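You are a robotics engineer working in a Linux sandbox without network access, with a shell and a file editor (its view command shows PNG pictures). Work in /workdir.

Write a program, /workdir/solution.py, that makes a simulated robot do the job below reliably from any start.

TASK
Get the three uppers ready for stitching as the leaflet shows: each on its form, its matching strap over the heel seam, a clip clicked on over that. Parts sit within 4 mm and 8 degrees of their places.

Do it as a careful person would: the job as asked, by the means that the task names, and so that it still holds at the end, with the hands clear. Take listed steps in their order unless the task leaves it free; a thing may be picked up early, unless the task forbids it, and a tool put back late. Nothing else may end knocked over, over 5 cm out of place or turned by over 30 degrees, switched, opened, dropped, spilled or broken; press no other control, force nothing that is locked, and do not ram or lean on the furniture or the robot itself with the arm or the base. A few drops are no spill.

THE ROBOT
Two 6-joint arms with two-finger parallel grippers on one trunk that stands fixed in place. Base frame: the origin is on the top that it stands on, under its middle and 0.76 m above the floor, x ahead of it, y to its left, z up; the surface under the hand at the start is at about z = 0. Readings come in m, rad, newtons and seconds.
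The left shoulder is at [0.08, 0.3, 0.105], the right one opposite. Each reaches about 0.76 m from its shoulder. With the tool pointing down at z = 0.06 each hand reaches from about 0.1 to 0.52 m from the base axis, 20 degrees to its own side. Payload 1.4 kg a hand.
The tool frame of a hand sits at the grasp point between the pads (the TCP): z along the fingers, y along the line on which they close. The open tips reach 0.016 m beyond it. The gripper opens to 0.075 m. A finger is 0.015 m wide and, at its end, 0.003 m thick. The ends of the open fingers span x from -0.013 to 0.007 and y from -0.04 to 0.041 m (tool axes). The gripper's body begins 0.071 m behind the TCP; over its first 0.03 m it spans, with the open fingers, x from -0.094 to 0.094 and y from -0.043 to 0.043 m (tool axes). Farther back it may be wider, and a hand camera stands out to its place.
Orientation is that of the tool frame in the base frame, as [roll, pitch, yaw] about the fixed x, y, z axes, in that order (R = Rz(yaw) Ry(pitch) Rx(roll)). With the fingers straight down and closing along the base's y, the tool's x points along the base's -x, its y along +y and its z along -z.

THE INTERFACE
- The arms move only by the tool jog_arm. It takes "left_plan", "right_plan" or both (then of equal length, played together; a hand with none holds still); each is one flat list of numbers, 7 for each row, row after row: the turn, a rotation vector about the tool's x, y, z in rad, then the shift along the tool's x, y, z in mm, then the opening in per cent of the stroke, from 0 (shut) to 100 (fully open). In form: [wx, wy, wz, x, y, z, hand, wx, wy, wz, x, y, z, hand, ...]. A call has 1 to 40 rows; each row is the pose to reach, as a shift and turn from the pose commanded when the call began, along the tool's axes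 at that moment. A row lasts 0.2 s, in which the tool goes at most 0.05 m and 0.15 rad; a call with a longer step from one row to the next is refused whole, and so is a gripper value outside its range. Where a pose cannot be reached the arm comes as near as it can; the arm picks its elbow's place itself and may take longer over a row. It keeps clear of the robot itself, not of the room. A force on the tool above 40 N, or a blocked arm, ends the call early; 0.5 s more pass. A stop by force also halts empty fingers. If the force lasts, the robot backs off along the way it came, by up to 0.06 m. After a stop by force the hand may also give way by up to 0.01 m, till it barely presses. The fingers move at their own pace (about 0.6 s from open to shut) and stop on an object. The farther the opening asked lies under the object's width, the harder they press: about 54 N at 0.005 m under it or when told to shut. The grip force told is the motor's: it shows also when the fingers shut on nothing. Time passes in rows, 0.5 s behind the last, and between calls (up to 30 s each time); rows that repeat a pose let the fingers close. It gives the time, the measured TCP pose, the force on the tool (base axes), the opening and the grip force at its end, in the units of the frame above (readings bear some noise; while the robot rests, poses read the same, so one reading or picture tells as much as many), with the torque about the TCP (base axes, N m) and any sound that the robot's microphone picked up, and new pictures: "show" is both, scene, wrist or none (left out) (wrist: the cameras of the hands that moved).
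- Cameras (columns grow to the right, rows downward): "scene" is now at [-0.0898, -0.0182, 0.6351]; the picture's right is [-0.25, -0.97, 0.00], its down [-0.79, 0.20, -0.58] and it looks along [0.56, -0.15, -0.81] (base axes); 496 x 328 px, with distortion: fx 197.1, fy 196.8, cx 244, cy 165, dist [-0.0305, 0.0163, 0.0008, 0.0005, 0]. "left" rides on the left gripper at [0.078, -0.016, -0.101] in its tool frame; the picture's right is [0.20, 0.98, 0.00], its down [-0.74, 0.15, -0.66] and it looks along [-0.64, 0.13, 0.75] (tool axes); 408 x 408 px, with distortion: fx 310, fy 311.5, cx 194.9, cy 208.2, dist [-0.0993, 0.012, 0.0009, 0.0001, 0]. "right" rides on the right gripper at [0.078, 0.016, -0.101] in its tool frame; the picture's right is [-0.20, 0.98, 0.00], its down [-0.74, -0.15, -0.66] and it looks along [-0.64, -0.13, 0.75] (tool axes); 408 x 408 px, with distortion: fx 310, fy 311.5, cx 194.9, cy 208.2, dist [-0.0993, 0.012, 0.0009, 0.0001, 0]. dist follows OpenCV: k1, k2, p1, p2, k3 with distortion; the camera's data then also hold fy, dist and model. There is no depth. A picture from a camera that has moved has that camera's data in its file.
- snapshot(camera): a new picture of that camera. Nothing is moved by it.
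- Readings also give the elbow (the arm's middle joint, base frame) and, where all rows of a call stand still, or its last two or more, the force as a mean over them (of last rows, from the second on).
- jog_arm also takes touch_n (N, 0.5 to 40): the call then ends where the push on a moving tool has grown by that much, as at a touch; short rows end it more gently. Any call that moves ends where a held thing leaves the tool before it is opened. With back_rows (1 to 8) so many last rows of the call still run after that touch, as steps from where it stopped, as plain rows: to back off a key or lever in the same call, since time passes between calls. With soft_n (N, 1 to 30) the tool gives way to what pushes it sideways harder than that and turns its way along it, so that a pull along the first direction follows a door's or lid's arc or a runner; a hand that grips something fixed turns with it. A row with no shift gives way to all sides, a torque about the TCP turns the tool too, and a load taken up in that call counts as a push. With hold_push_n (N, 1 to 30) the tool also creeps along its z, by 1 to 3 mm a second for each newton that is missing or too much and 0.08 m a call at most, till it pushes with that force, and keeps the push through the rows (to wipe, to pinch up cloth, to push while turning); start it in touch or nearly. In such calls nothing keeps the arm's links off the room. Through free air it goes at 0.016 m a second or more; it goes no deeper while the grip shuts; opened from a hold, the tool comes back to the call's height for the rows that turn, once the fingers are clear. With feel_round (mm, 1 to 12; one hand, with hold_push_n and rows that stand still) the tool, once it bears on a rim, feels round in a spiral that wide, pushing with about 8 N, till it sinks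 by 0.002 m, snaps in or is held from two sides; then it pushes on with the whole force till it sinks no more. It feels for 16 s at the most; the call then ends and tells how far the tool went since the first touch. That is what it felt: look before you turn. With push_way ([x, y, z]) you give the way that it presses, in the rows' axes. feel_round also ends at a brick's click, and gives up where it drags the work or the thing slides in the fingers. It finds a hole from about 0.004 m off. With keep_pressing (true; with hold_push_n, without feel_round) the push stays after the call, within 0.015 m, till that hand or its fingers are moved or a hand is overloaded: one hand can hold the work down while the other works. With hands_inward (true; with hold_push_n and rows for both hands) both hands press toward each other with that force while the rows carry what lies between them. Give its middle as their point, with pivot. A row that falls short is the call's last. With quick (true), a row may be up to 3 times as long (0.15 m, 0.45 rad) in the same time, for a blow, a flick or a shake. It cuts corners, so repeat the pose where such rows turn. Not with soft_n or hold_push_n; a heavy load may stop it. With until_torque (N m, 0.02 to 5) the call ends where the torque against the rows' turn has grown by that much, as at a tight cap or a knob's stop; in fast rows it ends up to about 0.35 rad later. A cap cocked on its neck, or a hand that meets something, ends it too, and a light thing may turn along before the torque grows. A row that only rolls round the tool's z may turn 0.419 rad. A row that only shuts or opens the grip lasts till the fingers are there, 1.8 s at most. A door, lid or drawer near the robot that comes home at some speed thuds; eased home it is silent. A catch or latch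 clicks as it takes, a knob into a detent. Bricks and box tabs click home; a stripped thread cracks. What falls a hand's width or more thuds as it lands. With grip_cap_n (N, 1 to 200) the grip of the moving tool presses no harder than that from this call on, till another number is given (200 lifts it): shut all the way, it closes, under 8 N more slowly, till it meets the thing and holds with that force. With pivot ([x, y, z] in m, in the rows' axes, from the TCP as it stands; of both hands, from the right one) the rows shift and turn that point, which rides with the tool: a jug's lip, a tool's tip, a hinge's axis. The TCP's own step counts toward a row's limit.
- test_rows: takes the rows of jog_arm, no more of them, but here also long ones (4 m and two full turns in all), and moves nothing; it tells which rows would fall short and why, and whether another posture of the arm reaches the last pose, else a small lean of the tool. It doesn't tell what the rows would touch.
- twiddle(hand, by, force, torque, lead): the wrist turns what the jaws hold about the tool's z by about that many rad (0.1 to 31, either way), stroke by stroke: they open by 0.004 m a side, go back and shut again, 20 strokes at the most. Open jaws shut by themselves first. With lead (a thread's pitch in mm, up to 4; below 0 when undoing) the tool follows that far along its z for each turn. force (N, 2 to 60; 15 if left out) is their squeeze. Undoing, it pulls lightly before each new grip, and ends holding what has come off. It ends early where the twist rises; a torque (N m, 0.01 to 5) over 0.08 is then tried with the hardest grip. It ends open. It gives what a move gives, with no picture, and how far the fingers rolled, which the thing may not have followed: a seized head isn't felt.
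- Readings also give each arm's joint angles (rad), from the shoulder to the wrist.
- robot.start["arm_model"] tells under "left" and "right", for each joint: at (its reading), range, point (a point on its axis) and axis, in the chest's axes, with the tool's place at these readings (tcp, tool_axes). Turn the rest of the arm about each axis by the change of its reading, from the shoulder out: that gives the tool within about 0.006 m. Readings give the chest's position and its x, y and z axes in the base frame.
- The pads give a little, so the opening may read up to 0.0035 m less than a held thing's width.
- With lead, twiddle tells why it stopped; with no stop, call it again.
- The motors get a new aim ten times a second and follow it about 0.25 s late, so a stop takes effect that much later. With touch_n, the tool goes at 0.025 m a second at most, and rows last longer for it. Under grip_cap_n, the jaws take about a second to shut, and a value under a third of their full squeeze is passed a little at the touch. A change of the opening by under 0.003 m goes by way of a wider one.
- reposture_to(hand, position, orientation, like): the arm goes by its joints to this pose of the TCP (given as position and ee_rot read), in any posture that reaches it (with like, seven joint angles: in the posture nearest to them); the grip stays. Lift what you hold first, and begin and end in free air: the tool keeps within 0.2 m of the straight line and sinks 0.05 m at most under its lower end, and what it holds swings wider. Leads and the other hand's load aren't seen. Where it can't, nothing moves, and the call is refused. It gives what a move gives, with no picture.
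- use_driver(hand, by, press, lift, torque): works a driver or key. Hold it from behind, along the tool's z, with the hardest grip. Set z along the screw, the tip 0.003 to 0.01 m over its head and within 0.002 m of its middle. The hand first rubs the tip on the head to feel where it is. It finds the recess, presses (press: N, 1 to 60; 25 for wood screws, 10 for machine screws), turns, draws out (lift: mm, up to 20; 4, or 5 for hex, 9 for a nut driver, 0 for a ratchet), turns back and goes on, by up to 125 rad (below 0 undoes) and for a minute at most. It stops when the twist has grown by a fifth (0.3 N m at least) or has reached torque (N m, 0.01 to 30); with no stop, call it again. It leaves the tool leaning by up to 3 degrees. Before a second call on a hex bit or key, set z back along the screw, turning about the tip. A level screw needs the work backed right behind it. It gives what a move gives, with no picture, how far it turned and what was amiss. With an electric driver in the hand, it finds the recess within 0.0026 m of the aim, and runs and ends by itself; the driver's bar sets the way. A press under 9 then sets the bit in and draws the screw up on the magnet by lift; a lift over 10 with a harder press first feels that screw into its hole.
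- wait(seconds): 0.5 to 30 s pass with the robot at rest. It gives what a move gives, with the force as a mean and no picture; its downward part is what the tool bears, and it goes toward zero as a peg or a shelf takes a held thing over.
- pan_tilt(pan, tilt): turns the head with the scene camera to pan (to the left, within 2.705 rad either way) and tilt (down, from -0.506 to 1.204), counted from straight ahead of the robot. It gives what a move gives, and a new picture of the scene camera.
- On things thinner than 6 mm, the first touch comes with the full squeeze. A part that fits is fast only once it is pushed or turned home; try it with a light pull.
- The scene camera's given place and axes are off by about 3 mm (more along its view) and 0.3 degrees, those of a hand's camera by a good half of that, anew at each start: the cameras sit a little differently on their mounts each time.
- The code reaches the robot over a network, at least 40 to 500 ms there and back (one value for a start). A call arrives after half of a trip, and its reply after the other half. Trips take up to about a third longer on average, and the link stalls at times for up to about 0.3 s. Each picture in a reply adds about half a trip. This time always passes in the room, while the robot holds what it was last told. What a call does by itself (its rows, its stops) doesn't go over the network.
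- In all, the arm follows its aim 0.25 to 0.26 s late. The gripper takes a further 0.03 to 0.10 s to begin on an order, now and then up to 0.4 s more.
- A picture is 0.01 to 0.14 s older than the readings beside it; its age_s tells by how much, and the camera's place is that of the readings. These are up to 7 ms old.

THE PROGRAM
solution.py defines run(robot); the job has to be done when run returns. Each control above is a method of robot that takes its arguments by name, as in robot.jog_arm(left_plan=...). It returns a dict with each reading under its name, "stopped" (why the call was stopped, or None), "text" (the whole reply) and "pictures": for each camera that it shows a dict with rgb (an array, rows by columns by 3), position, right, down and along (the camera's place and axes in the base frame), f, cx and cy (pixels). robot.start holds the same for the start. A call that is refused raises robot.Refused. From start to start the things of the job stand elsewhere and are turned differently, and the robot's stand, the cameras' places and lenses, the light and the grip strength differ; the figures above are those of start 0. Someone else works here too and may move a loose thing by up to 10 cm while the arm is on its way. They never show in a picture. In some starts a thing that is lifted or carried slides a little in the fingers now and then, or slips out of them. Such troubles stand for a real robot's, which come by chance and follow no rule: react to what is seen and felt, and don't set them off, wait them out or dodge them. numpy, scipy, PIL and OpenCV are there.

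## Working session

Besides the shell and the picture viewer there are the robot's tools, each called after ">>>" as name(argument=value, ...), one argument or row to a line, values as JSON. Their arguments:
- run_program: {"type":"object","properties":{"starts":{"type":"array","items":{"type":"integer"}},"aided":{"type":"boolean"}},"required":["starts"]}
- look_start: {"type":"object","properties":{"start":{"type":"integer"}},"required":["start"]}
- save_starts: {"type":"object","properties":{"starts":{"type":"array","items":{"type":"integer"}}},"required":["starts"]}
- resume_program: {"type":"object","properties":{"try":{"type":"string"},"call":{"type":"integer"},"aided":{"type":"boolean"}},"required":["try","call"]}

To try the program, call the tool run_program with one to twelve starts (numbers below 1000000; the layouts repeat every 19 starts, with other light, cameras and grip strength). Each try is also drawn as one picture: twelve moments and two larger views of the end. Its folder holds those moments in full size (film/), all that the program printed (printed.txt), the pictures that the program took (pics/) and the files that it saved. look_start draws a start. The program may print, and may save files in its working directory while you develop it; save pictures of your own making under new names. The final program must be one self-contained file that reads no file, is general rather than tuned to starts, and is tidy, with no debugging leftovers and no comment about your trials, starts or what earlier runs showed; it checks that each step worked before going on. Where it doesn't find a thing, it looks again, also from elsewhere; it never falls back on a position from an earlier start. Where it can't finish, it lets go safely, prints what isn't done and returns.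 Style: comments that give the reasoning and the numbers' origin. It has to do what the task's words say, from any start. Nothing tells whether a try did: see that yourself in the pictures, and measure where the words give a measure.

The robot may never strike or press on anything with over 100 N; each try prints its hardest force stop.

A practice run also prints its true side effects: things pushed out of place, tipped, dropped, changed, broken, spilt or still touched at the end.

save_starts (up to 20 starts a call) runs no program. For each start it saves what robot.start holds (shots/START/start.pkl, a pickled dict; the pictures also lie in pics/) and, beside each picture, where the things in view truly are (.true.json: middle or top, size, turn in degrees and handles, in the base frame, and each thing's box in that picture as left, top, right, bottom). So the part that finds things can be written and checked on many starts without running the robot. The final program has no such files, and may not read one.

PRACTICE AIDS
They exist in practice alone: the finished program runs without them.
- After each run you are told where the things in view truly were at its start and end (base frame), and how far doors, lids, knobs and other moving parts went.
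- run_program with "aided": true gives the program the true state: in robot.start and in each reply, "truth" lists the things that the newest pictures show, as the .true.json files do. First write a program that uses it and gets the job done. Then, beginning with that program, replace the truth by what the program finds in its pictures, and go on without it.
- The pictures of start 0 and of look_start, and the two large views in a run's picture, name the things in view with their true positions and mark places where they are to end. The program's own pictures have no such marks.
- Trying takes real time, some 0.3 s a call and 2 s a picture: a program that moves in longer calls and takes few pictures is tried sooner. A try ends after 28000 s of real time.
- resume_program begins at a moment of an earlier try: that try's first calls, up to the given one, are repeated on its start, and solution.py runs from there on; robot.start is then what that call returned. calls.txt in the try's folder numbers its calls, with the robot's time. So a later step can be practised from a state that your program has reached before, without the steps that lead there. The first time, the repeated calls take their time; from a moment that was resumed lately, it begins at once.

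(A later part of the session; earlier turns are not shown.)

View /workdir/v/a.png

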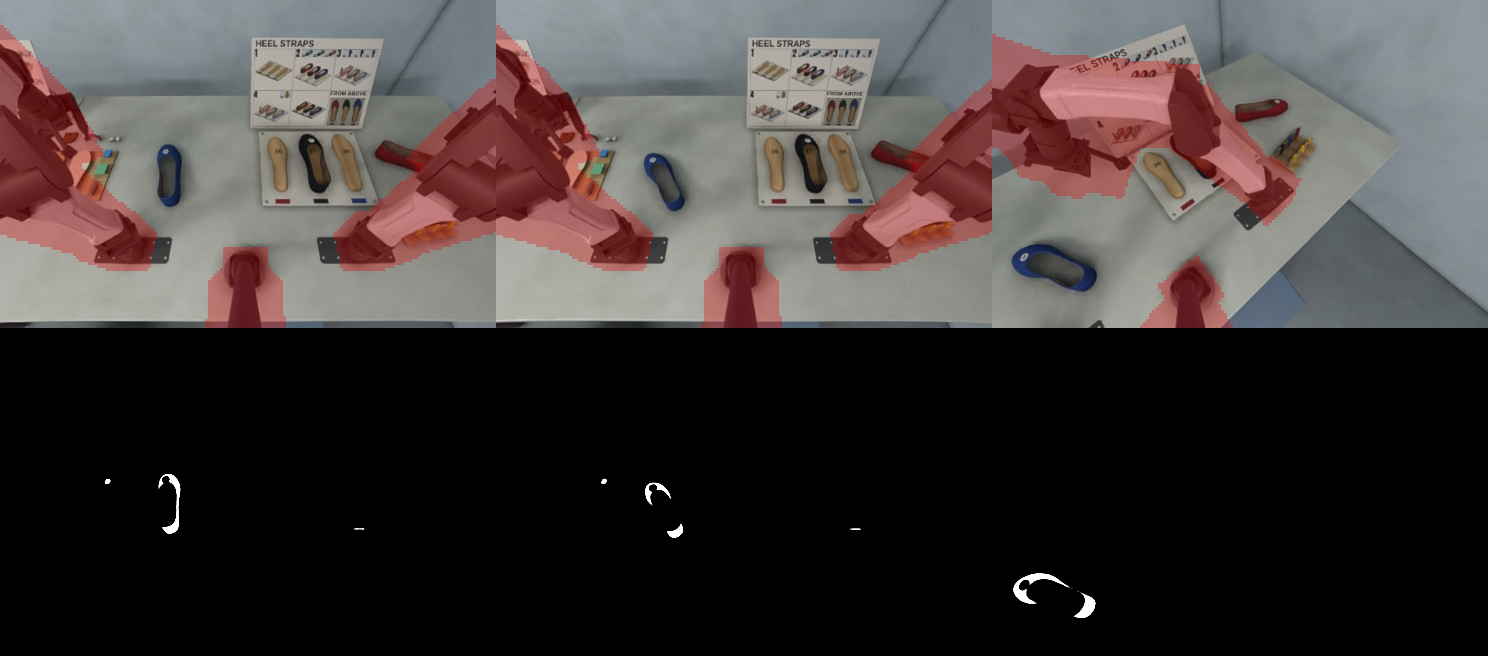

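```bash
cd /workdir; wc -l src/*.py; cat build.py; cat src/p1_geom.py src/p2_shapes.py
```

```text
   147 src/p1_geom.py
   161 src/p2_shapes.py
   254 src/p3_vision.py
   197 src/p4_belief.py
   188 src/p4b_kinds.py
   196 src/p5_motion.py
   197 src/p6_cell.py
   136 src/p7_plan.py
   209 src/p8_watch.py
   252 src/p9_job.py
  1937 total
import glob,sys
src=''.join(open(f).read() for f in sorted(glob.glob('/workdir/src/p*.py')))
open('/workdir/main.py','w').write(src.rstrip()+'\n')
open('/workdir/solution.py','w').write(src.rstrip()+'\n'+''.join('\n\n'+open(f).read() for f in sys.argv[1:]))
import dis,builtins,types,importlib
sys.path.insert(0,'/workdir'); M=importlib.import_module('main'); used=set()
def walk(c):
    for i in dis.get_instructions(c):
        if i.opname in('LOAD_GLOBAL','LOAD_NAME','LOAD_ATTR'): used.add(i.argval)
        if i.opname=='LOAD_GLOBAL' and not hasattr(M,i.argval) and not hasattr(builtins,i.argval): print('UNDEFINED',i.argval,c.co_name)
    for k in c.co_consts:
        if isinstance(k,types.CodeType): walk(k)
walk(compile(src,'main','exec'))
un=[n for n in vars(M) if not n.startswith('__') and n not in used and n!='run']+[n for c in vars(M).values() if isinstance(c,type) and c.__module__=='main' for n in vars(c) if not n.startswith('_') and n not in used]
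if un: print('unused',un)
"""Put three uppers on their forms, hang the matching strap over each heel seam, clip it on.

The parts fit with about a millimetre of play, while the arm's readings are off by several
millimetres and degrees.  So nothing is done by the readings alone: models of the parts are
fitted to the colour borders in the pictures, and one Kalman filter keeps the arms' errors
and the parts' poses together.  Every step is checked in a new picture before the next.

Lengths are in m and angles in rad unless marked.  A pose is a 4 x 4 matrix.
"""
import contextlib
import functools
import itertools
from collections import Counter, namedtuple
from dataclasses import dataclass

import cv2
import numpy as np
from scipy.interpolate import CubicSpline
from scipy.ndimage import gaussian_filter
from scipy.spatial.transform import Rotation

MM = 1e-3
DEG = np.pi / 180
X, Y, Z = range(3)


# ------------------------------------------------------------------------------------ poses

def shift(x=0., y=0., z=0.):
    T = np.eye(4)
    T[:3, 3] = x, y, z
    return T


def turn(axis, angle):
    T = np.eye(4)
    a, b = (axis + 1) % 3, (axis + 2) % 3
    T[a, a] = T[b, b] = np.cos(angle)
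    T[b, a] = np.sin(angle)
    T[a, b] = -T[b, a]
    return T


def step(x):
    """The pose for a shift x[:3] and a rotation vector x[3:]."""
    T = shift(*x[:3])
    T[:3, :3] = cv2.Rodrigues(np.asarray(x[3:], float))[0]
    return T


def gap(A, B):
    """The step that leads from pose A to pose B, in A's axes."""
    D = inverse(A) @ B
    return np.r_[D[:3, 3], Rotation.from_matrix(D[:3, :3]).as_rotvec()]


def inverse(T):
    back = np.eye(4)
    back[:3, :3] = T[:3, :3].T
    back[:3, 3] = -T[:3, :3].T @ T[:3, 3]
    return back


def moved(T, points):
    """Points carried by a pose, or by each of a stack of poses."""
    offset = T[:3, 3] if T.ndim == 2 else T[..., None, :3, 3]
    return np.asarray(points, float) @ T[..., :3, :3].swapaxes(-1, -2) + offset


def frame(right, along, position):
    """A camera's pose from its rounded axes."""
    u, _, v = np.linalg.svd(np.c_[right, np.cross(along, right), along])
    T = shift(*position)
    T[:3, :3] = u @ v
    return T


def pointing(yaw, lean=0.):
    """Fingers down and leaning (degrees) away from the hand's camera, which looks toward yaw."""
    return turn(Z, yaw * DEG) @ turn(Y, np.pi - lean * DEG)


def heading(T):
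    return np.arctan2(T[1, 0], T[0, 0])


def levelled(T, height=0.):
    return shift(T[0, 3], T[1, 3], height) @ turn(Z, heading(T))


def up(T, height):
    return shift(z=height) @ T


def apart(A, B):
    """The distance and the angle between two poses."""
    return np.linalg.norm(gap(A, B).reshape(2, 3), axis=1)


def ramp(x, low, high):
    return np.clip((x - low) / (high - low), 0, 1)


def cube(reach, pitch, axes=3):
    """The points of a lattice that reaches so far to all sides."""
    return np.array(list(itertools.product(np.arange(-reach, reach + pitch / 2, pitch), repeat=axes)))


# ------------------------------------------------------------------------------- kinematics
# Link lengths and joint ranges as robot.start["arm_model"] gives them, without its fixed joint.

UPPER_ARM, FOREARM, FOREARM_BEND, WRIST, HAND, CRANK = 0.264, 0.25224, 0.24017, 0.07395, 0.1663, 0.044
# An elbow within 0.25 rad of straight counts as out of reach: there the tool is hard to steer.
JOINT_LOW = np.array([-2.583, -1.536, FOREARM_BEND + 0.25, -1.536, -1.536, -2.059])
JOINT_HIGH = np.array([3.019, 2.059, 3.054, 1.536, 1.536, 2.059])
SHOULDER = {"left": np.array([0.06, 0.3, 0.105]), "right": np.array([0.06, -0.3, 0.105])}
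LINKS = [((0, 0, 0), Z), ((0.02, 0, 0), Y), ((0, 0, UPPER_ARM), Y), ((-0.06, 0, 0.245), Y),
         ((0, 0, WRIST), X), ((0, 0, 0), Z)]


def chain(side, joints):
    """The poses of the six joints and of the tool."""
    poses = [shift(*SHOULDER[side])]
    for (offset, axis), angle in zip(LINKS, joints):
        poses.append(poses[-1] @ shift(*offset) @ turn(axis, angle))
    return poses[1:] + [poses[-1] @ shift(CRANK, 0, HAND)]


def solve_joints(side, T):
    """The joint angles for a tool pose, or for each of a stack of poses."""
    x, y, z = np.moveaxis(T[..., :3, :] @ [-CRANK, 0, -HAND, 1] - SHOULDER[side], -1, 0)  # the wrist
    swing = np.arctan2(y, x)
    pitch = np.arctan2(np.cos(swing) * T[..., 0, 2] + np.sin(swing) * T[..., 1, 2], T[..., 2, 2]) % (2 * np.pi)
    aside = [np.cos(swing) * T[..., 1, axis] - np.sin(swing) * T[..., 0, axis] for axis in (X, Y, Z)]
    out, high = np.hypot(x, y) - 0.02 - WRIST * np.sin(pitch), z - WRIST * np.cos(pitch)
    bend = np.arccos(np.clip((out ** 2 + high ** 2 - UPPER_ARM ** 2 - FOREARM ** 2) / (2 * UPPER_ARM * FOREARM), -1, 1))
    shoulder = np.arctan2(out, high) - np.arctan2(FOREARM * np.sin(bend), UPPER_ARM + FOREARM * np.cos(bend))
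    elbow = bend + FOREARM_BEND
    return np.stack([swing, shoulder, elbow, pitch - shoulder - elbow,
                     -np.arcsin(np.clip(aside[Z], -1, 1)), np.arctan2(aside[X], aside[Y])], -1)


def joint_margin(joints):
    """By how much the joints stay inside their ranges."""
    return np.minimum(joints - JOINT_LOW, JOINT_HIGH - joints).min(-1)


# ----------------------------------------------------------------------------------- shapes
# All sizes (mm) were measured by fitting these meshes to pictures of the hand cameras.
# Each part's y points toward the toe when it is in its place, its z up.

# Paints.  TAN is a strap's inner face.  UNSURE may look like wood or black: the holder's mirroring
# plate, and the shaded inside of an upper.  PLAIN is any other colour.
YELLOW, RED, BLUE, BLACK, WOOD, TAN, FINGER, UNSURE, PLAIN = range(9)
NAMES = {RED: "red", BLACK: "black", BLUE: "blue"}
SIZE = {RED: 0.972, BLACK: 1.0, BLUE: 1.028}  # sizes 36, 37 and 38, by their lengths

# Round an upper of size 37, from the heel: foot x, y; rim x, y, z; then the two inner control
# points of the wall's Bezier curve: out and up from the foot, out and down from the rim.
UPPER = np.array([
    [-1.3, -119.8, -2.0, -120.2, 55.2, 0.4, 18.1, -0.6, 17.8],
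    [16.2, -113.5, 15.0, -114.2, 55.0, -0.1, 18.1, -0.1, 17.7],
    [24.9, -95.8, 22.6, -97.1, 51.9, -0.4, 18.0, 1.8, 17.8],
    [26.9, -65.6, 24.0, -71.7, 45.6, -0.3, 16.9, 1.3, 15.9],
    [28.3, -25.6, 24.3, -41.2, 39.8, -0.4, 15.7, 2.5, 13.1],
    [33.9, 14.6, 25.5, -11.1, 36.3, -0.7, 15.3, 3.5, 8.8],
    [37.6, 49.2, 24.8, 16.2, 34.6, -0.1, 15.5, 6.9, 5.1],
    [28.9, 85.5, 18.1, 37.1, 34.8, 0.1, 15.8, 17.0, 3.8],
    [12.6, 110.1, 7.7, 47.5, 35.9, 0.7, 16.7, 27.0, 1.9],
    [-5.8, 118.9, -3.0, 50.6, 36.0, 1.1, 19.0, 32.4, 0.5],
    [-22.7, 112.5, -12.9, 47.8, 36.0, 1.3, 18.0, 27.0, 1.0],
    [-36.8, 88.6, -23.3, 37.8, 35.6, 0.4, 15.0, 16.0, 2.8],
    [-41.8, 51.7, -27.9, 17.8, 34.8, -0.1, 14.9, 5.7, 3.6],
    [-33.8, 16.8, -25.7, -9.6, 36.8, -0.8, 15.1, 2.0, 8.0],
    [-26.4, -23.7, -24.7, -39.4, 40.5, -0.4, 15.7, 1.1, 13.0],
    [-28.5, -64.5, -26.6, -70.7, 45.9, 0.0, 16.9, 0.6, 16.0],
    [-28.1, -95.5, -26.0, -97.1, 51.8, 0.1, 18.0, 0.8, 18.0],
    [-19.1, -113.5, -18.7, -114.0, 54.9, 0.4, 18.1, -0.2, 17.9]])
WALL = 2.3
# Round the foot of its form, in the seated upper's axes; and the form's inset at each height.
FORM = np.array([
    [-3.4, -114.7], [12.3, -110.3], [20.6, -94.8], [22.7, -65.8], [24.2, -25.6], [29.9, 15.0],
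    [33.6, 48.6], [24.7, 83.8], [9.3, 106.3], [-5.6, 113.9], [-19.1, 108.5], [-32.2, 86.2],
    [-37.2, 50.9], [-29.5, 17.6], [-22.6, -22.4], [-24.7, -62.9], [-24.8, -92.7], [-17.9, -108.9]])
FORM_INSET = [(0, 0), (0.6, 3.4), (3.3, 8.9), (10.6, 15.4)]
# The centre lines of a strap and of half a clip: y, z and width, from the inside of the fold.
STRAP = [(-4.4, -44.0, 9.0), (-3.4, -38.3, 9.7), (-3.3, -1.1, 15), (-2.6, 0.3, 15), (-1.2, 0.9, 15),
         (1.2, 0.9, 15), (2.6, 0.3, 15), (3.3, -1.1, 15), (3.5, -16.9, 15), (4.5, -21.8, 15)]
STRAP_THICKNESS = 1.9
CLIP = [(7.0, -16.5, 13), (5.7, -10.7, 13), (5.7, -1.2, 13), (5.1, 0.2, 13), (3.7, 0.8, 13)]
# Cuts through a finger in tool axes: z, x from and to, y from and to (from the pad).
FINGER_CUTS = [(-55.5, -56, 6.9, 3.5, 25.9), (-28.3, -43.7, 6.9, 1.8, 14.4), (-11.7, -28.9, 6.9, 0.9, 7.6),
               (0.8, -17.5, 6.9, 0.1, 5.5), (13.9, -5.7, 6.9, 0, 3.1), (15.9, -3.8, 6.6, 0.1, 2.6)]

BOARD_TOP = 12.1
# Where the uppers sit on the board: 115.3 apart, red on the left, their heels in one line.
SEAT = {paint: shift(((k - 1) * 115.3 + 2) * MM, 113 * (SIZE[paint] - 1) * MM, BOARD_TOP * MM)
        for k, paint in enumerate([RED, BLACK, BLUE])}
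# Where straps hang on the holder's plate and clips sit on its rail.
STRAP_SLOTS = [shift(x * MM, 25.1 * MM, 63.7 * MM) for x in (-47, 0, 47)]
CLIP_SLOTS = [shift(x * MM, -25.3 * MM, 39.8 * MM) for x in (-47, 0, 47)]


class Mesh:
    """A closed surface of painted triangles."""

    def __init__(self, points, faces, paint):
        self.points, self.faces, self.paint = points, faces, paint
        self.middle = (points.min(0) + points.max(0)) / 2
        edges = np.sort(np.concatenate([faces[:, [0, 1]], faces[:, [1, 2]], faces[:, [2, 0]]]), 1)
        order = np.lexsort(edges.T)
        self.edges = edges[order][::2]
        self.sides = np.tile(np.arange(len(faces)), 3)[order].reshape(-1, 2)  # an edge's two faces

    def __add__(self, other):
        return Mesh(np.vstack([self.points, other.points]),
                    np.vstack([self.faces, other.faces + len(self.points)]), np.r_[self.paint, other.paint])

    def placed(self, T):
        return Mesh(moved(T, self.points), self.faces, self.paint)


def loft(rings, paint, hoop=False):
    """A skin over rings of points (mm), capped at both ends or closed to a hoop."""
    rings = np.asarray(rings, float) * MM
    count, size, _ = rings.shape
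    points = rings.reshape(-1, 3)
    bands = count if hoop else count - 1
    band, k = np.divmod(np.arange(bands * size), size)
    a, b, c, d = [(band + i) % count * size + (k + j) % size for i in (0, 1) for j in (0, 1)]
    faces = np.vstack([np.c_[a, b, d], np.c_[a, d, c]])
    paints = np.tile(np.broadcast_to(paint, bands)[band], 2)
    if not hoop:
        k, last, hub = np.arange(size), (count - 1) * size, np.full(size, len(points))
        faces = np.vstack([faces, np.c_[(k + 1) % size, k, hub], np.c_[last + k, last + (k + 1) % size, hub + 1]])
        points = np.vstack([points, rings[0].mean(0), rings[-1].mean(0)])
        paints = np.r_[paints, [paint] * 2 * size]
    return Mesh(points, faces if np.linalg.det(points[faces]).sum() > 0 else faces[:, ::-1], paints)


def block(x, y, z, paint=PLAIN):
    return loft([[(x[0], y[0], h), (x[1], y[0], h), (x[1], y[1], h), (x[0], y[1], h)] for h in z], paint)


def ribbon(line, thickness, paint):
    across = np.gradient(np.array(line)[:, :2], axis=0)[:, ::-1] * [-1, 1]
    across *= thickness / 2 / np.linalg.norm(across, axis=1)[:, None]
    return loft([[(-w / 2, y + a, z + b), (w / 2, y + a, z + b), (w / 2, y - a, z - b), (-w / 2, y - a, z - b)]
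                 for (y, z, w), (a, b) in zip(line, across)], paint)


def smoothed(table, factor):
    spline = CubicSpline(np.arange(len(table) + 1), np.vstack([table, table[:1]]), bc_type="periodic")
    return spline(np.arange(len(table) * factor) / factor)


def outward(ring):
    along = np.roll(ring, -1, 0) - np.roll(ring, 1, 0)
    return np.c_[along[:, 1], -along[:, 0], 0 * along[:, 0]] / np.hypot(along[:, 0], along[:, 1])[:, None]


def upper_mesh(paint):
    t = smoothed(UPPER, 4)
    up = np.array([0, 0, 1.])
    foot, rim = np.c_[t[:, :2], 0 * t[:, 0]], t[:, 2:5]
    low = foot + outward(foot) * t[:, 5:6] + up * t[:, 6:7]
    high = rim + outward(rim) * t[:, 7:8] - up * t[:, 8:9]
    outside = [(1 - v) ** 3 * foot + 3 * v * (1 - v) ** 2 * low + 3 * v * v * (1 - v) * high + v ** 3 * rim
               for v in (0, 0.15, 0.3, 0.5, 0.7, 0.85, 1)]
    edge = [rim - outward(rim) * WALL * part + up * z for part, z in [(0.3, 0.9), (0.7, 0.9), (1, 0), (1, -1.3)]]
    lining = [outside[3] - outward(foot) * WALL - 2 * up, foot - outward(foot) * WALL]
    shell = loft(np.array(outside + edge + lining) * SIZE[paint], [paint] * 10 + [UNSURE] * 2 + [paint], hoop=True)
    return shell + loft([lining[1][::2] * SIZE[paint] + up * z for z in (0, 0.1)], UNSURE)


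def board_mesh():
    mesh = block((-180, 180), (-165, 140), (0, BOARD_TOP - 0.2))
    for paint, seat in SEAT.items():
        foot = np.c_[smoothed(FORM, 3) * SIZE[paint], np.zeros(3 * len(FORM))]
        mesh += loft([foot - outward(foot) * inset + [0, 0, z] for inset, z in FORM_INSET], WOOD).placed(seat)
        tag = block((-23.8, 20), (-152.6, -136.8), (BOARD_TOP - 0.1, BOARD_TOP + 0.1), paint)
        mesh += tag.placed(shift(seat[0, 3]))
    return mesh


def holder_mesh():
    return (block((-75, 75), (-50, 50), (0, 11.1), WOOD) + block((-70.3, 70.3), (-29, -21.8), (10, 39.8), WOOD)
            + block((-70.5, 70.5), (23.8, 26.3), (10, 63.7), UNSURE))


def strap_mesh(paint):
    mesh = ribbon(STRAP, STRAP_THICKNESS, paint)
    mesh.paint[2:8 * (len(STRAP) - 1):4] = TAN  # the third side of each band
    return mesh


def clip_mesh():
    bow = [(-y, z, w) for y, z, w in CLIP] + CLIP[::-1]
    return ribbon(bow, 1.8, YELLOW) + block((-6, 6), (-2.45, 2.45), (0.8, 14.9), YELLOW)


def fingers_mesh(width):
    one, other = [loft([[(a, way * c, z), (b, way * c, z), (b, way * d, z), (a, way * d, z)]
                        for z, a, b, c, d in FINGER_CUTS], FINGER).placed(shift(0, way * width / 2))
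                  for way in (1, -1)]
    return one + other
```

```bash
cd /workdir; cat src/p6_cell.py src/p7_plan.py
```

```text
# ------------------------------------------------------------------------------- the cell

# Where to look for a part: at `poses` on a parent, each moved by the level `shifts`, within `sigma`.
Guess = namedtuple("Guess", "parent sigma poses shifts")
# Swing (degrees) and reach of the right and the left arm, and the head's pan, for views past the arms.
LOOKOUTS = [((), (), 0), ((50, 0.45), (), -0.7),
            ((-75, 0.42), (70, 0.42), 0.15), ((70, 0.45), (70, 0.42), -0.95)]
# Generous blocks round the head's pole: its foot, and the shaft that slants backward.
POLE = (block((-52, 52), (-52, 52), (0, 75), FINGER)
        + block((-25, 45), (-35, 35), (0, 400), FINGER).placed(turn(Y, -15 * DEG)))


class Cell:
    """The robot and what it knows of the things round it."""

    def __init__(self, robot):
        belief = Belief()
        self.robot, self.belief, self.clicks = robot, belief, 0
        self.arms = {side: Arm(self, side) for side in ("right", "left")}
        self.head, self.shade = Part(belief, "head camera"), Part(belief, "robot")
        self.shade.anchor, self.head.blinds = np.eye(4), [self.shade]
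        self.board = Part(belief, "board", board_mesh(), WOOD)
        self.holder = Part(belief, "holder", holder_mesh(), WOOD)
        self.uppers = {paint: Part(belief, f"{name} upper", upper_mesh(paint), paint, UPPER_KIND)
                       for paint, name in NAMES.items()}
        self.straps = {paint: Part(belief, f"{name} strap", strap_mesh(paint), paint, STRAP_KIND)
                       for paint, name in NAMES.items()}
        self.clips = [Part(belief, "clip", clip_mesh(), YELLOW, CLIP_KIND) for _ in CLIP_SLOTS]
        self.things = [self.board, self.holder, *self.uppers.values(), *self.straps.values(), *self.clips]
        for clip, slot in zip(self.clips, CLIP_SLOTS):
            clip.put(self.holder, slot, ON_EDGE)
        self.read(robot.start)

    def read(self, reply):
        self.reply = reply
        self.clicks += any(sound in str(reply.get("heard")) for sound in ("snap", "click"))
        for arm in self.arms.values():
            arm.read(reply)

    def call(self, control, **arguments):
        try:
            reply = getattr(self.robot, control)(**arguments)
        except self.robot.Refused as refusal:
            raise Trouble(f"{control} was refused: {refusal}") from None
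        if "right_position" in reply:  # a snapshot comes without readings
            self.read(reply)
        return reply

    def riders(self, part):
        return [thing for thing in self.things if thing.parent is part and thing.anchor is not None]

    def others(self, part):
        """The known things, but for this part and what it carries."""
        return [thing for thing in self.things if thing.known() and part not in thing.lineage()]

    def fixtures(self):
        """Boxes (pose, low corner, high corner) round what is never moved."""
        boxes = [(shift(z=-1), -np.ones(3) * [2, 2, 1], np.ones(3) * [2, 2, 1]),  # the table
                 (shift(), np.array([-0.3, -0.045, 0]), np.array([0.045, 0.045, 1]))]  # the head's pole
        for shoulder in SHOULDER.values():  # each arm's foot plate and first two joints
            boxes += [(shift(*shoulder[:2]), np.array([-0.05, -0.1, 0]), np.array([0.05, 0.1, 0.025])),
                      (shift(*shoulder[:2]), np.array([-0.06, -0.06, 0]), np.array([0.065, 0.06, 0.15]))]
        if self.board.known():  # the leaflet stands behind the board's toe end and leans away from it
            boxes.append((self.board.pose() @ shift(0, 0.155) @ turn(X, -15 * DEG),
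                          np.array([-0.24, 0, -0.05]), np.array([0.24, 0.2, 0.3])))
        return boxes

    def obstacles(self, but=None):
        return self.fixtures() + [(thing.pose(), thing.mesh.points.min(0), thing.mesh.points.max(0))
                                  for thing in self.others(but)]

    # -- looking

    def fit(self, view, camera, subjects, start=None):
        others = [part for part in self.things + camera.blinds if part.known() and part not in subjects]
        return Fit(view, camera, subjects, others, start)

    def expected(self, view, camera, parts):
        """The depth and the paint that these parts should show in each pixel."""
        grid = np.stack(np.meshgrid(*[np.arange(1, size, 3) for size in view.size]), -1)
        back = inverse(camera.pose())
        return [cv2.resize(np.float32(image).reshape(grid.shape[:2]), tuple(view.size), interpolation=cv2.INTER_NEAREST)
                for image in cast([(part.mesh, back @ part.pose()) for part in parts], view.rays(grid))[:2]]

    def sight(self, view, camera, part):
        known = dict.fromkeys(self.others(part) + camera.blinds + [self.shade])
        return Sight(view, camera.pose(), part, *self.expected(view, camera, list(known)))

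    def blobs(self, view, camera, part, size):
        """Where patches (`size` px or more) of the part's paint lie that no known thing explains."""
        sight = self.sight(view, camera, part)
        likeness = view.maps[part.paint] if part.big else view.areas(part.paint)
        blobs = cv2.GaussianBlur(likeness * (1 - sight.explained), (0, 0), size / 2)
        v, u = np.nonzero((blobs == cv2.dilate(blobs, np.ones((17, 17)))) & (blobs > 0.25))
        rays, eye = view.rays(np.c_[u, v][np.argsort(-blobs[v, u])]), camera.pose()
        depth = cast([(thing.mesh, inverse(eye) @ thing.pose()) for thing in self.others(part)], rays)[0]
        depth = np.minimum(depth, eye[2, 3] / np.maximum(-rays @ eye[2, :3], 1e-3))  # or the table
        depth -= 0.02 if part.big else 0.005  # the patch is about half the part's height before what is behind it
        spots = moved(eye, rays * depth[:, None])
        spots = spots[(spots[:, 0] > -0.05) & (np.linalg.norm(spots - SHOULDER["right"], axis=1) < 0.82)]
        return spots if part.big else spots[clearance(spots, self.fixtures()[1:]) > 0]  # not the leaflet's drawings

    def search(self, view, camera, part, guesses):
        """Fit the likeliest poses of each guess and keep the best, if it is convincing.

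        With no sigma in a guess, the part is where it was and the camera is not."""
        riders, hidden = self.riders(part), self.expected(view, camera, camera.blinds)[1] == FINGER

        def match(T, shifts, x=None):
            back, shifts = inverse(camera.pose(x)), shifts @ levelled(T)[:3, :3].T
            items = [(part.mesh, back @ T)] + [(rider.mesh, back @ T @ rider.local()) for rider in riders]
            scores = scan(view, items, shifts @ back[:3, :3].T, hidden)
            return scores.max(), shift(*shifts[scores.argmax()]) @ T

        # The head's camera shows so few borders that the painted areas must bear them out; near by,
        # a strap seen on edge has hardly any area.
        before, rated, least = (part.parent, part.anchor, part.sigma), [], 0.35 if camera is self.head else -0.1
        for parent, sigma, poses, shifts in guesses:
            base = parent.pose() if parent else np.eye(4)
            hits = sorted((match(base @ T, shifts) for T in poses), key=lambda hit: -hit[0])
            for area, T in hits[:5 if len(guesses) < 3 else 2]:
                if area > least - 0.25:
                    if sigma is not None:
                        part.put(parent, inverse(base) @ T, sigma)
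                    fit = self.fit(view, camera, [part], inverse(camera.pose()) @ T if sigma is None else None)
                    area = match(part.pose(fit.x), np.zeros((1, 3)), fit.x)[0]
                    if fit.convinces(part) and area > least:
                        rating = (area + 0.5) * fit.share(part) * (0.85 if sigma is ASTRAY else 1)  # it fits anything
                        rated.append((rating, (parent, part.anchor, sigma), fit))
        part.parent, part.anchor, part.sigma = before
        if rated:
            _, found, fit = max(rated, key=lambda choice: choice[0])
            if found[2] is not None:
                part.put(*found)
            fit.accept()
        return bool(rated)

    def spot(self, view, part):
        """Look for a part all over the table in a picture of the head's camera."""
        # Board and holder must be within the right arm's reach; the left can hand uppers on to it.
        spots = [spot for spot in self.blobs(view, self.head, part, 7)
                 if part.kind or np.linalg.norm(spot - SHOULDER["right"]) < 0.6]
        poses = [shift(*spot[:2]) @ turn(Z, yaw * DEG) for spot in spots[:5] for yaw in range(0, 360, 15)]
        # The blob may lie anywhere on the part.
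        return self.search(view, self.head, part, [Guess(None, ON_TABLE, poses, grid_of(*part.mesh.points.max(0)[:2]))])

    def overview(self, picture):
        """The view of the head's camera, with the robot as it stands in it."""
        view, self.head.anchor = View(picture), frame(picture["right"], picture["along"], picture["position"])
        self.shade.mesh = POLE + self.arms["right"].outline() + self.arms["left"].outline()
        return view

    def find(self, *parts):
        """Find big parts with the head's camera, moving the arms out of its way; tells whether all were."""
        for right, left, pan in LOOKOUTS:
            self.arms["left"].park(*left)
            self.arms["right"].park(*right)
            view = self.overview(self.call("pan_tilt", pan=pan, tilt=0.98)["pictures"]["scene"])
            for part in parts:
                if not part.known() and self.spot(view, part):
                    part.loosen()  # this camera's place is itself some millimetres off
            if all(part.known() for part in parts):
                return True
        return False

    def snap(self, arm):
        self.view = View(self.call("snapshot", camera=arm.side)["pictures"][arm.side])
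        self.shade.mesh = POLE + self.arms["right"].outline(1) + self.arms["left"].outline(1)

    def look(self, arm, *wanted, again=False, lenient=()):
        """Fit parts in a picture of the hand's camera; returns those that are not as expected.

        What rides on them, the board and the empty fingers are fitted too: they tie down the camera.
        Those, and the `lenient` ones, pass when they show too few borders to be judged."""
        if not again:
            self.snap(arm)
        riders = [rider for part in wanted if part is not self.board for rider in self.riders(part)]
        subjects = list(dict.fromkeys([*wanted, *riders, self.board] + ([] if arm.held else [arm.fingers])))
        missing = []
        while subjects:
            fit = self.fit(self.view, arm.camera, subjects)
            wrong = [part for part in subjects
                     if not fit.convinces(part) and (fit.shown[part] > 11 or part in wanted and part not in lenient)]
            if not wrong:
                fit.accept()
                break
            missing.append(min(wrong, key=fit.share))
            subjects.remove(missing[-1])
        return missing


def grid_of(x, y):
    """Up to some 400 shifts that cover so much to either side."""
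    pitch = max(np.sqrt(x * y) / 10, 1.5 * MM)
    return np.array([(a, b, 0) for a in np.arange(-x, x + pitch / 2, pitch) for b in np.arange(-y, y + pitch / 2, pitch)])


# --------------------------------------------------------------------------------- planning

class Place(namedtuple("Place", "base rest footing release cost", defaults=(np.eye(4), 0.))):
    """Where a part can rest: a pose on another thing or, with no base, on the table.

    `footing` is the part's sigma there, and `release` leads on to the pose in which it is let go."""

    def pose(self):
        return self.base.pose() @ self.rest if self.base else self.rest

    def holds(self, part):
        """Within 3 mm and 6 degrees: the job's 4 and 8, less what the pictures may be off."""
        angle = 1.5 if part.big else 6  # an upper is long: at 1.5 degrees its ends are 3 mm off
        return part.known() and part.parent is self.base and all(apart(self.rest, part.local()) < [3 * MM, angle * DEG])


def seat_of(cell, upper):
    return Place(cell.board, SEAT[upper.paint], ON_FORM)


def berths(cell, part):
    """The free places on other things that a part fits."""
    if part.big:
        return [seat_of(cell, part)] if part.kind else []
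    slots, lift = (STRAP_SLOTS, np.eye(4)) if part.kind is STRAP_KIND else (CLIP_SLOTS, CLIP_SEAT)
    places = [Place(cell.holder, slot @ turn(Z, way), ON_EDGE) for slot in slots for way in (0, np.pi) if cell.holder.known()]
    # A heel is harder to leave again, the more so with the long leg inside.
    places += [Place(upper, HOOK[paint] @ lift @ turn(Z, way), ON_EDGE, cost=0.4 + way / 5) for way in (0, np.pi)
               for paint, upper in cell.uppers.items() if seat_of(cell, upper).holds(upper)]
    taken = [thing.pose() for thing in cell.others(part) if thing.kind is part.kind]
    return [place for place in places if all(apart(place.pose(), T)[0] > 0.025 for T in taken)]


def perches(cell, part):
    """Where a strap or clip can wait.  On the holder's straight edges it may be let go aslant: it swings back."""
    places = berths(cell, part)
    return [place for place in places if part.kind is STRAP_KIND and place.base is not cell.holder] + [
        place._replace(release=up(turn(Y, tilt * DEG), 7.5 * MM * abs(np.sin(tilt * DEG))), cost=abs(tilt) / 100)
        for place in places if place.base is cell.holder for tilt in (0, 25, -25, 48, -48)]


def bench(cell, pitch):
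    """Points on the stretch of table that the job's things are laid out on."""
    return moved(cell.board.pose(), [(x, y, 0) for x in np.arange(-0.42, 0.43, pitch) for y in np.arange(-0.23, 0.1, pitch)])


def spots(cell, part, rests):
    """Free places on the table for a part that lies in one of these ways; the nearer, the cheaper."""
    boxes, here, points = cell.obstacles(part)[1:], part.pose()[:3, 3], bench(cell, 0.06)
    if not part.big:  # a dozen that leave room for the hand, where the right arm moves most freely
        points = points[clearance(points, boxes) > 0.06]
        points = points[np.argsort(abs(np.linalg.norm(points - SHOULDER["right"], axis=1) - 0.3))[:12]]
    places, outline = [], part.mesh.points[::len(part.mesh.points) // 60 + 1]
    for rest, yaw, roll in itertools.product(rests, range(0, 360, 30), part.kind.rolls):
        T = resting(part, turn(Z, yaw * DEG) @ rest)
        release = inverse(T) @ resting(part, T @ turn(Z, roll * DEG))
        poses = np.array([shift(x, y) @ T for x, y, _ in points]).reshape(-1, 4, 4)
        places += [Place(None, T, ON_TABLE if part.big else FALLEN, release, 0.6 + np.linalg.norm(T[:3, 3] - here) + abs(roll) / 100)
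                   for T in poses[clearance(moved(poses, outline), boxes).min(1) > 0.03]]
    return places


class Planner:
    """Finds the cheapest chain of moves that gets a part to a goal.

    A stop on the way lets the hand take a new grip, or the left arm pass the part on to the right."""

    def __init__(self, cell, part):
        self.cell, self.part, self.kind = cell, part, part.kind
        self.relief, self.fixtures = Relief(cell.others(part)), cell.fixtures()[1:]
        # Only the right arm is calibrated well enough to take small parts and to fit any.
        self.arms = list(cell.arms.values())[:1 + part.big]

    def strain(self, poses, grip, allowance):
        """For each of the hand's poses and each arm, what it costs to be there; infinite where it cannot be."""
        costs = np.full((len(poses), len(self.arms)), np.inf)
        # The hand comes from above, so the fingers must point down and close nearly level.
        some = np.flatnonzero((poses[:, 2, 2] < -0.3) & (abs(poses[:, 2, 1]) < 0.42))
        if not len(some):
            return costs
        margins = np.stack([np.minimum(arm.margin(poses[some]), arm.margin(up(poses[some], self.kind.approach[-1][0])))
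                            for arm in self.arms], 1)
        some, margins = some[margins.max(1) > -0.01], margins[margins.max(1) > -0.01]
        if len(some):
            T = poses[some]
            lift, room = self.relief.lift(T, grip), clearance(moved(T, BODY[::3]), self.fixtures).min(1)
            cost = 0.6 * lift / allowance + ramp(-room, -0.03, 0) ** 2 + 0.6 * ramp(np.arccos(-T[:, 2, 2]), 0.4, 1.2)
            costs[some] = np.where((margins > -0.01) & ((lift < allowance) & (room > 0))[:, None],
                                   cost[:, None] + ramp(-margins, -0.12, 0.01) ** 2, np.inf)
        return costs

    def taking(self, grips, poses):
        """Costs by pose, grip and arm; the left arm is the second choice."""
        return np.stack([self.strain(np.array(poses) @ grip.pose, grip, self.kind.give) + grip.cost
                         for grip in grips], 1) + 0.3 * np.arange(len(self.arms))

    def putting(self, grips, places):
        """Costs by place, grip and arm."""
        poses = np.array([place.pose() @ place.release for place in places])
        extra = np.array([[[place.cost, np.inf if place.base else place.cost][:len(self.arms)]] for place in places])
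        return np.stack([self.strain(poses @ grip.hold, grip, self.kind.fall) for grip in grips], 1) + extra

    def next_move(self, goals, failed=()):
        """The arm, grip and place of the first move.  Grips like the `failed` ones cost more."""
        part, grips = self.part, self.kind.grips
        if self.cell.riders(part):  # the crank must not be over a heel with something on it
            grips = [grip for grip in grips if grip.pose[1, 0] < 0]
        if part.parent in [arm.tool for arm in self.arms]:
            firsts = [arm.grasp._replace(hold=inverse(part.local())) for arm in self.arms if arm.held is part]
            start = np.array([0 if arm.held is part else np.inf for arm in self.arms])
        else:
            downward = [grip for grip in self.kind.rough if not part.parent and (part.pose() @ grip.pose)[2, 2] < -0.6]
            firsts = grips + roughened(downward)
            start = self.taking(firsts, [part.pose()])[0]
            for k in np.flatnonzero(start.min(1) < np.inf):
                start[k] += 0.3 * sum(apart(firsts[k].pose, other.pose)[1] < 0.25 for other in failed)
            best = np.argsort(start.min(1))[:np.clip(np.sum(start.min(1) < np.inf), 1, 120)]
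            firsts, start = [firsts[k] for k in best], start[best]
        total, stops = start + self.putting(firsts, goals), []
        upright = part.pose()[2, :3]  # no grip turns a part right over on the table
        rests = [rest for rest in self.kind.rests if rest[2, :3] @ upright > -0.3]
        # Stops are only worked out while the best chain so far costs more than one with them would.
        for least, more in [(1.2, lambda: perches(self.cell, part)), (2.6, lambda: spots(self.cell, part, rests))]:
            if start.min() < np.inf and total.min() > least and (stops := stops + more()):
                taking, putting = self.taking(grips, [stop.pose() for stop in stops]), self.putting(grips, goals + stops)
                ahead = np.r_[np.zeros(len(goals)), np.full(len(stops), np.inf)][:, None, None]
                for _ in range(3):
                    ahead[len(goals):, 0, 0] = 1 + (taking + (putting + ahead).min(0)).min((1, 2))
                total = start + self.putting(firsts, goals + stops) + ahead
        if total.min() == np.inf:
            raise Trouble(f"no grip gets the {part.name} from where it is to its place")
        place, grip, arm = np.unravel_index(total.argmin(), total.shape)
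        self.cost = total.min()
        return self.arms[arm], firsts[grip], (goals + stops)[place]
```

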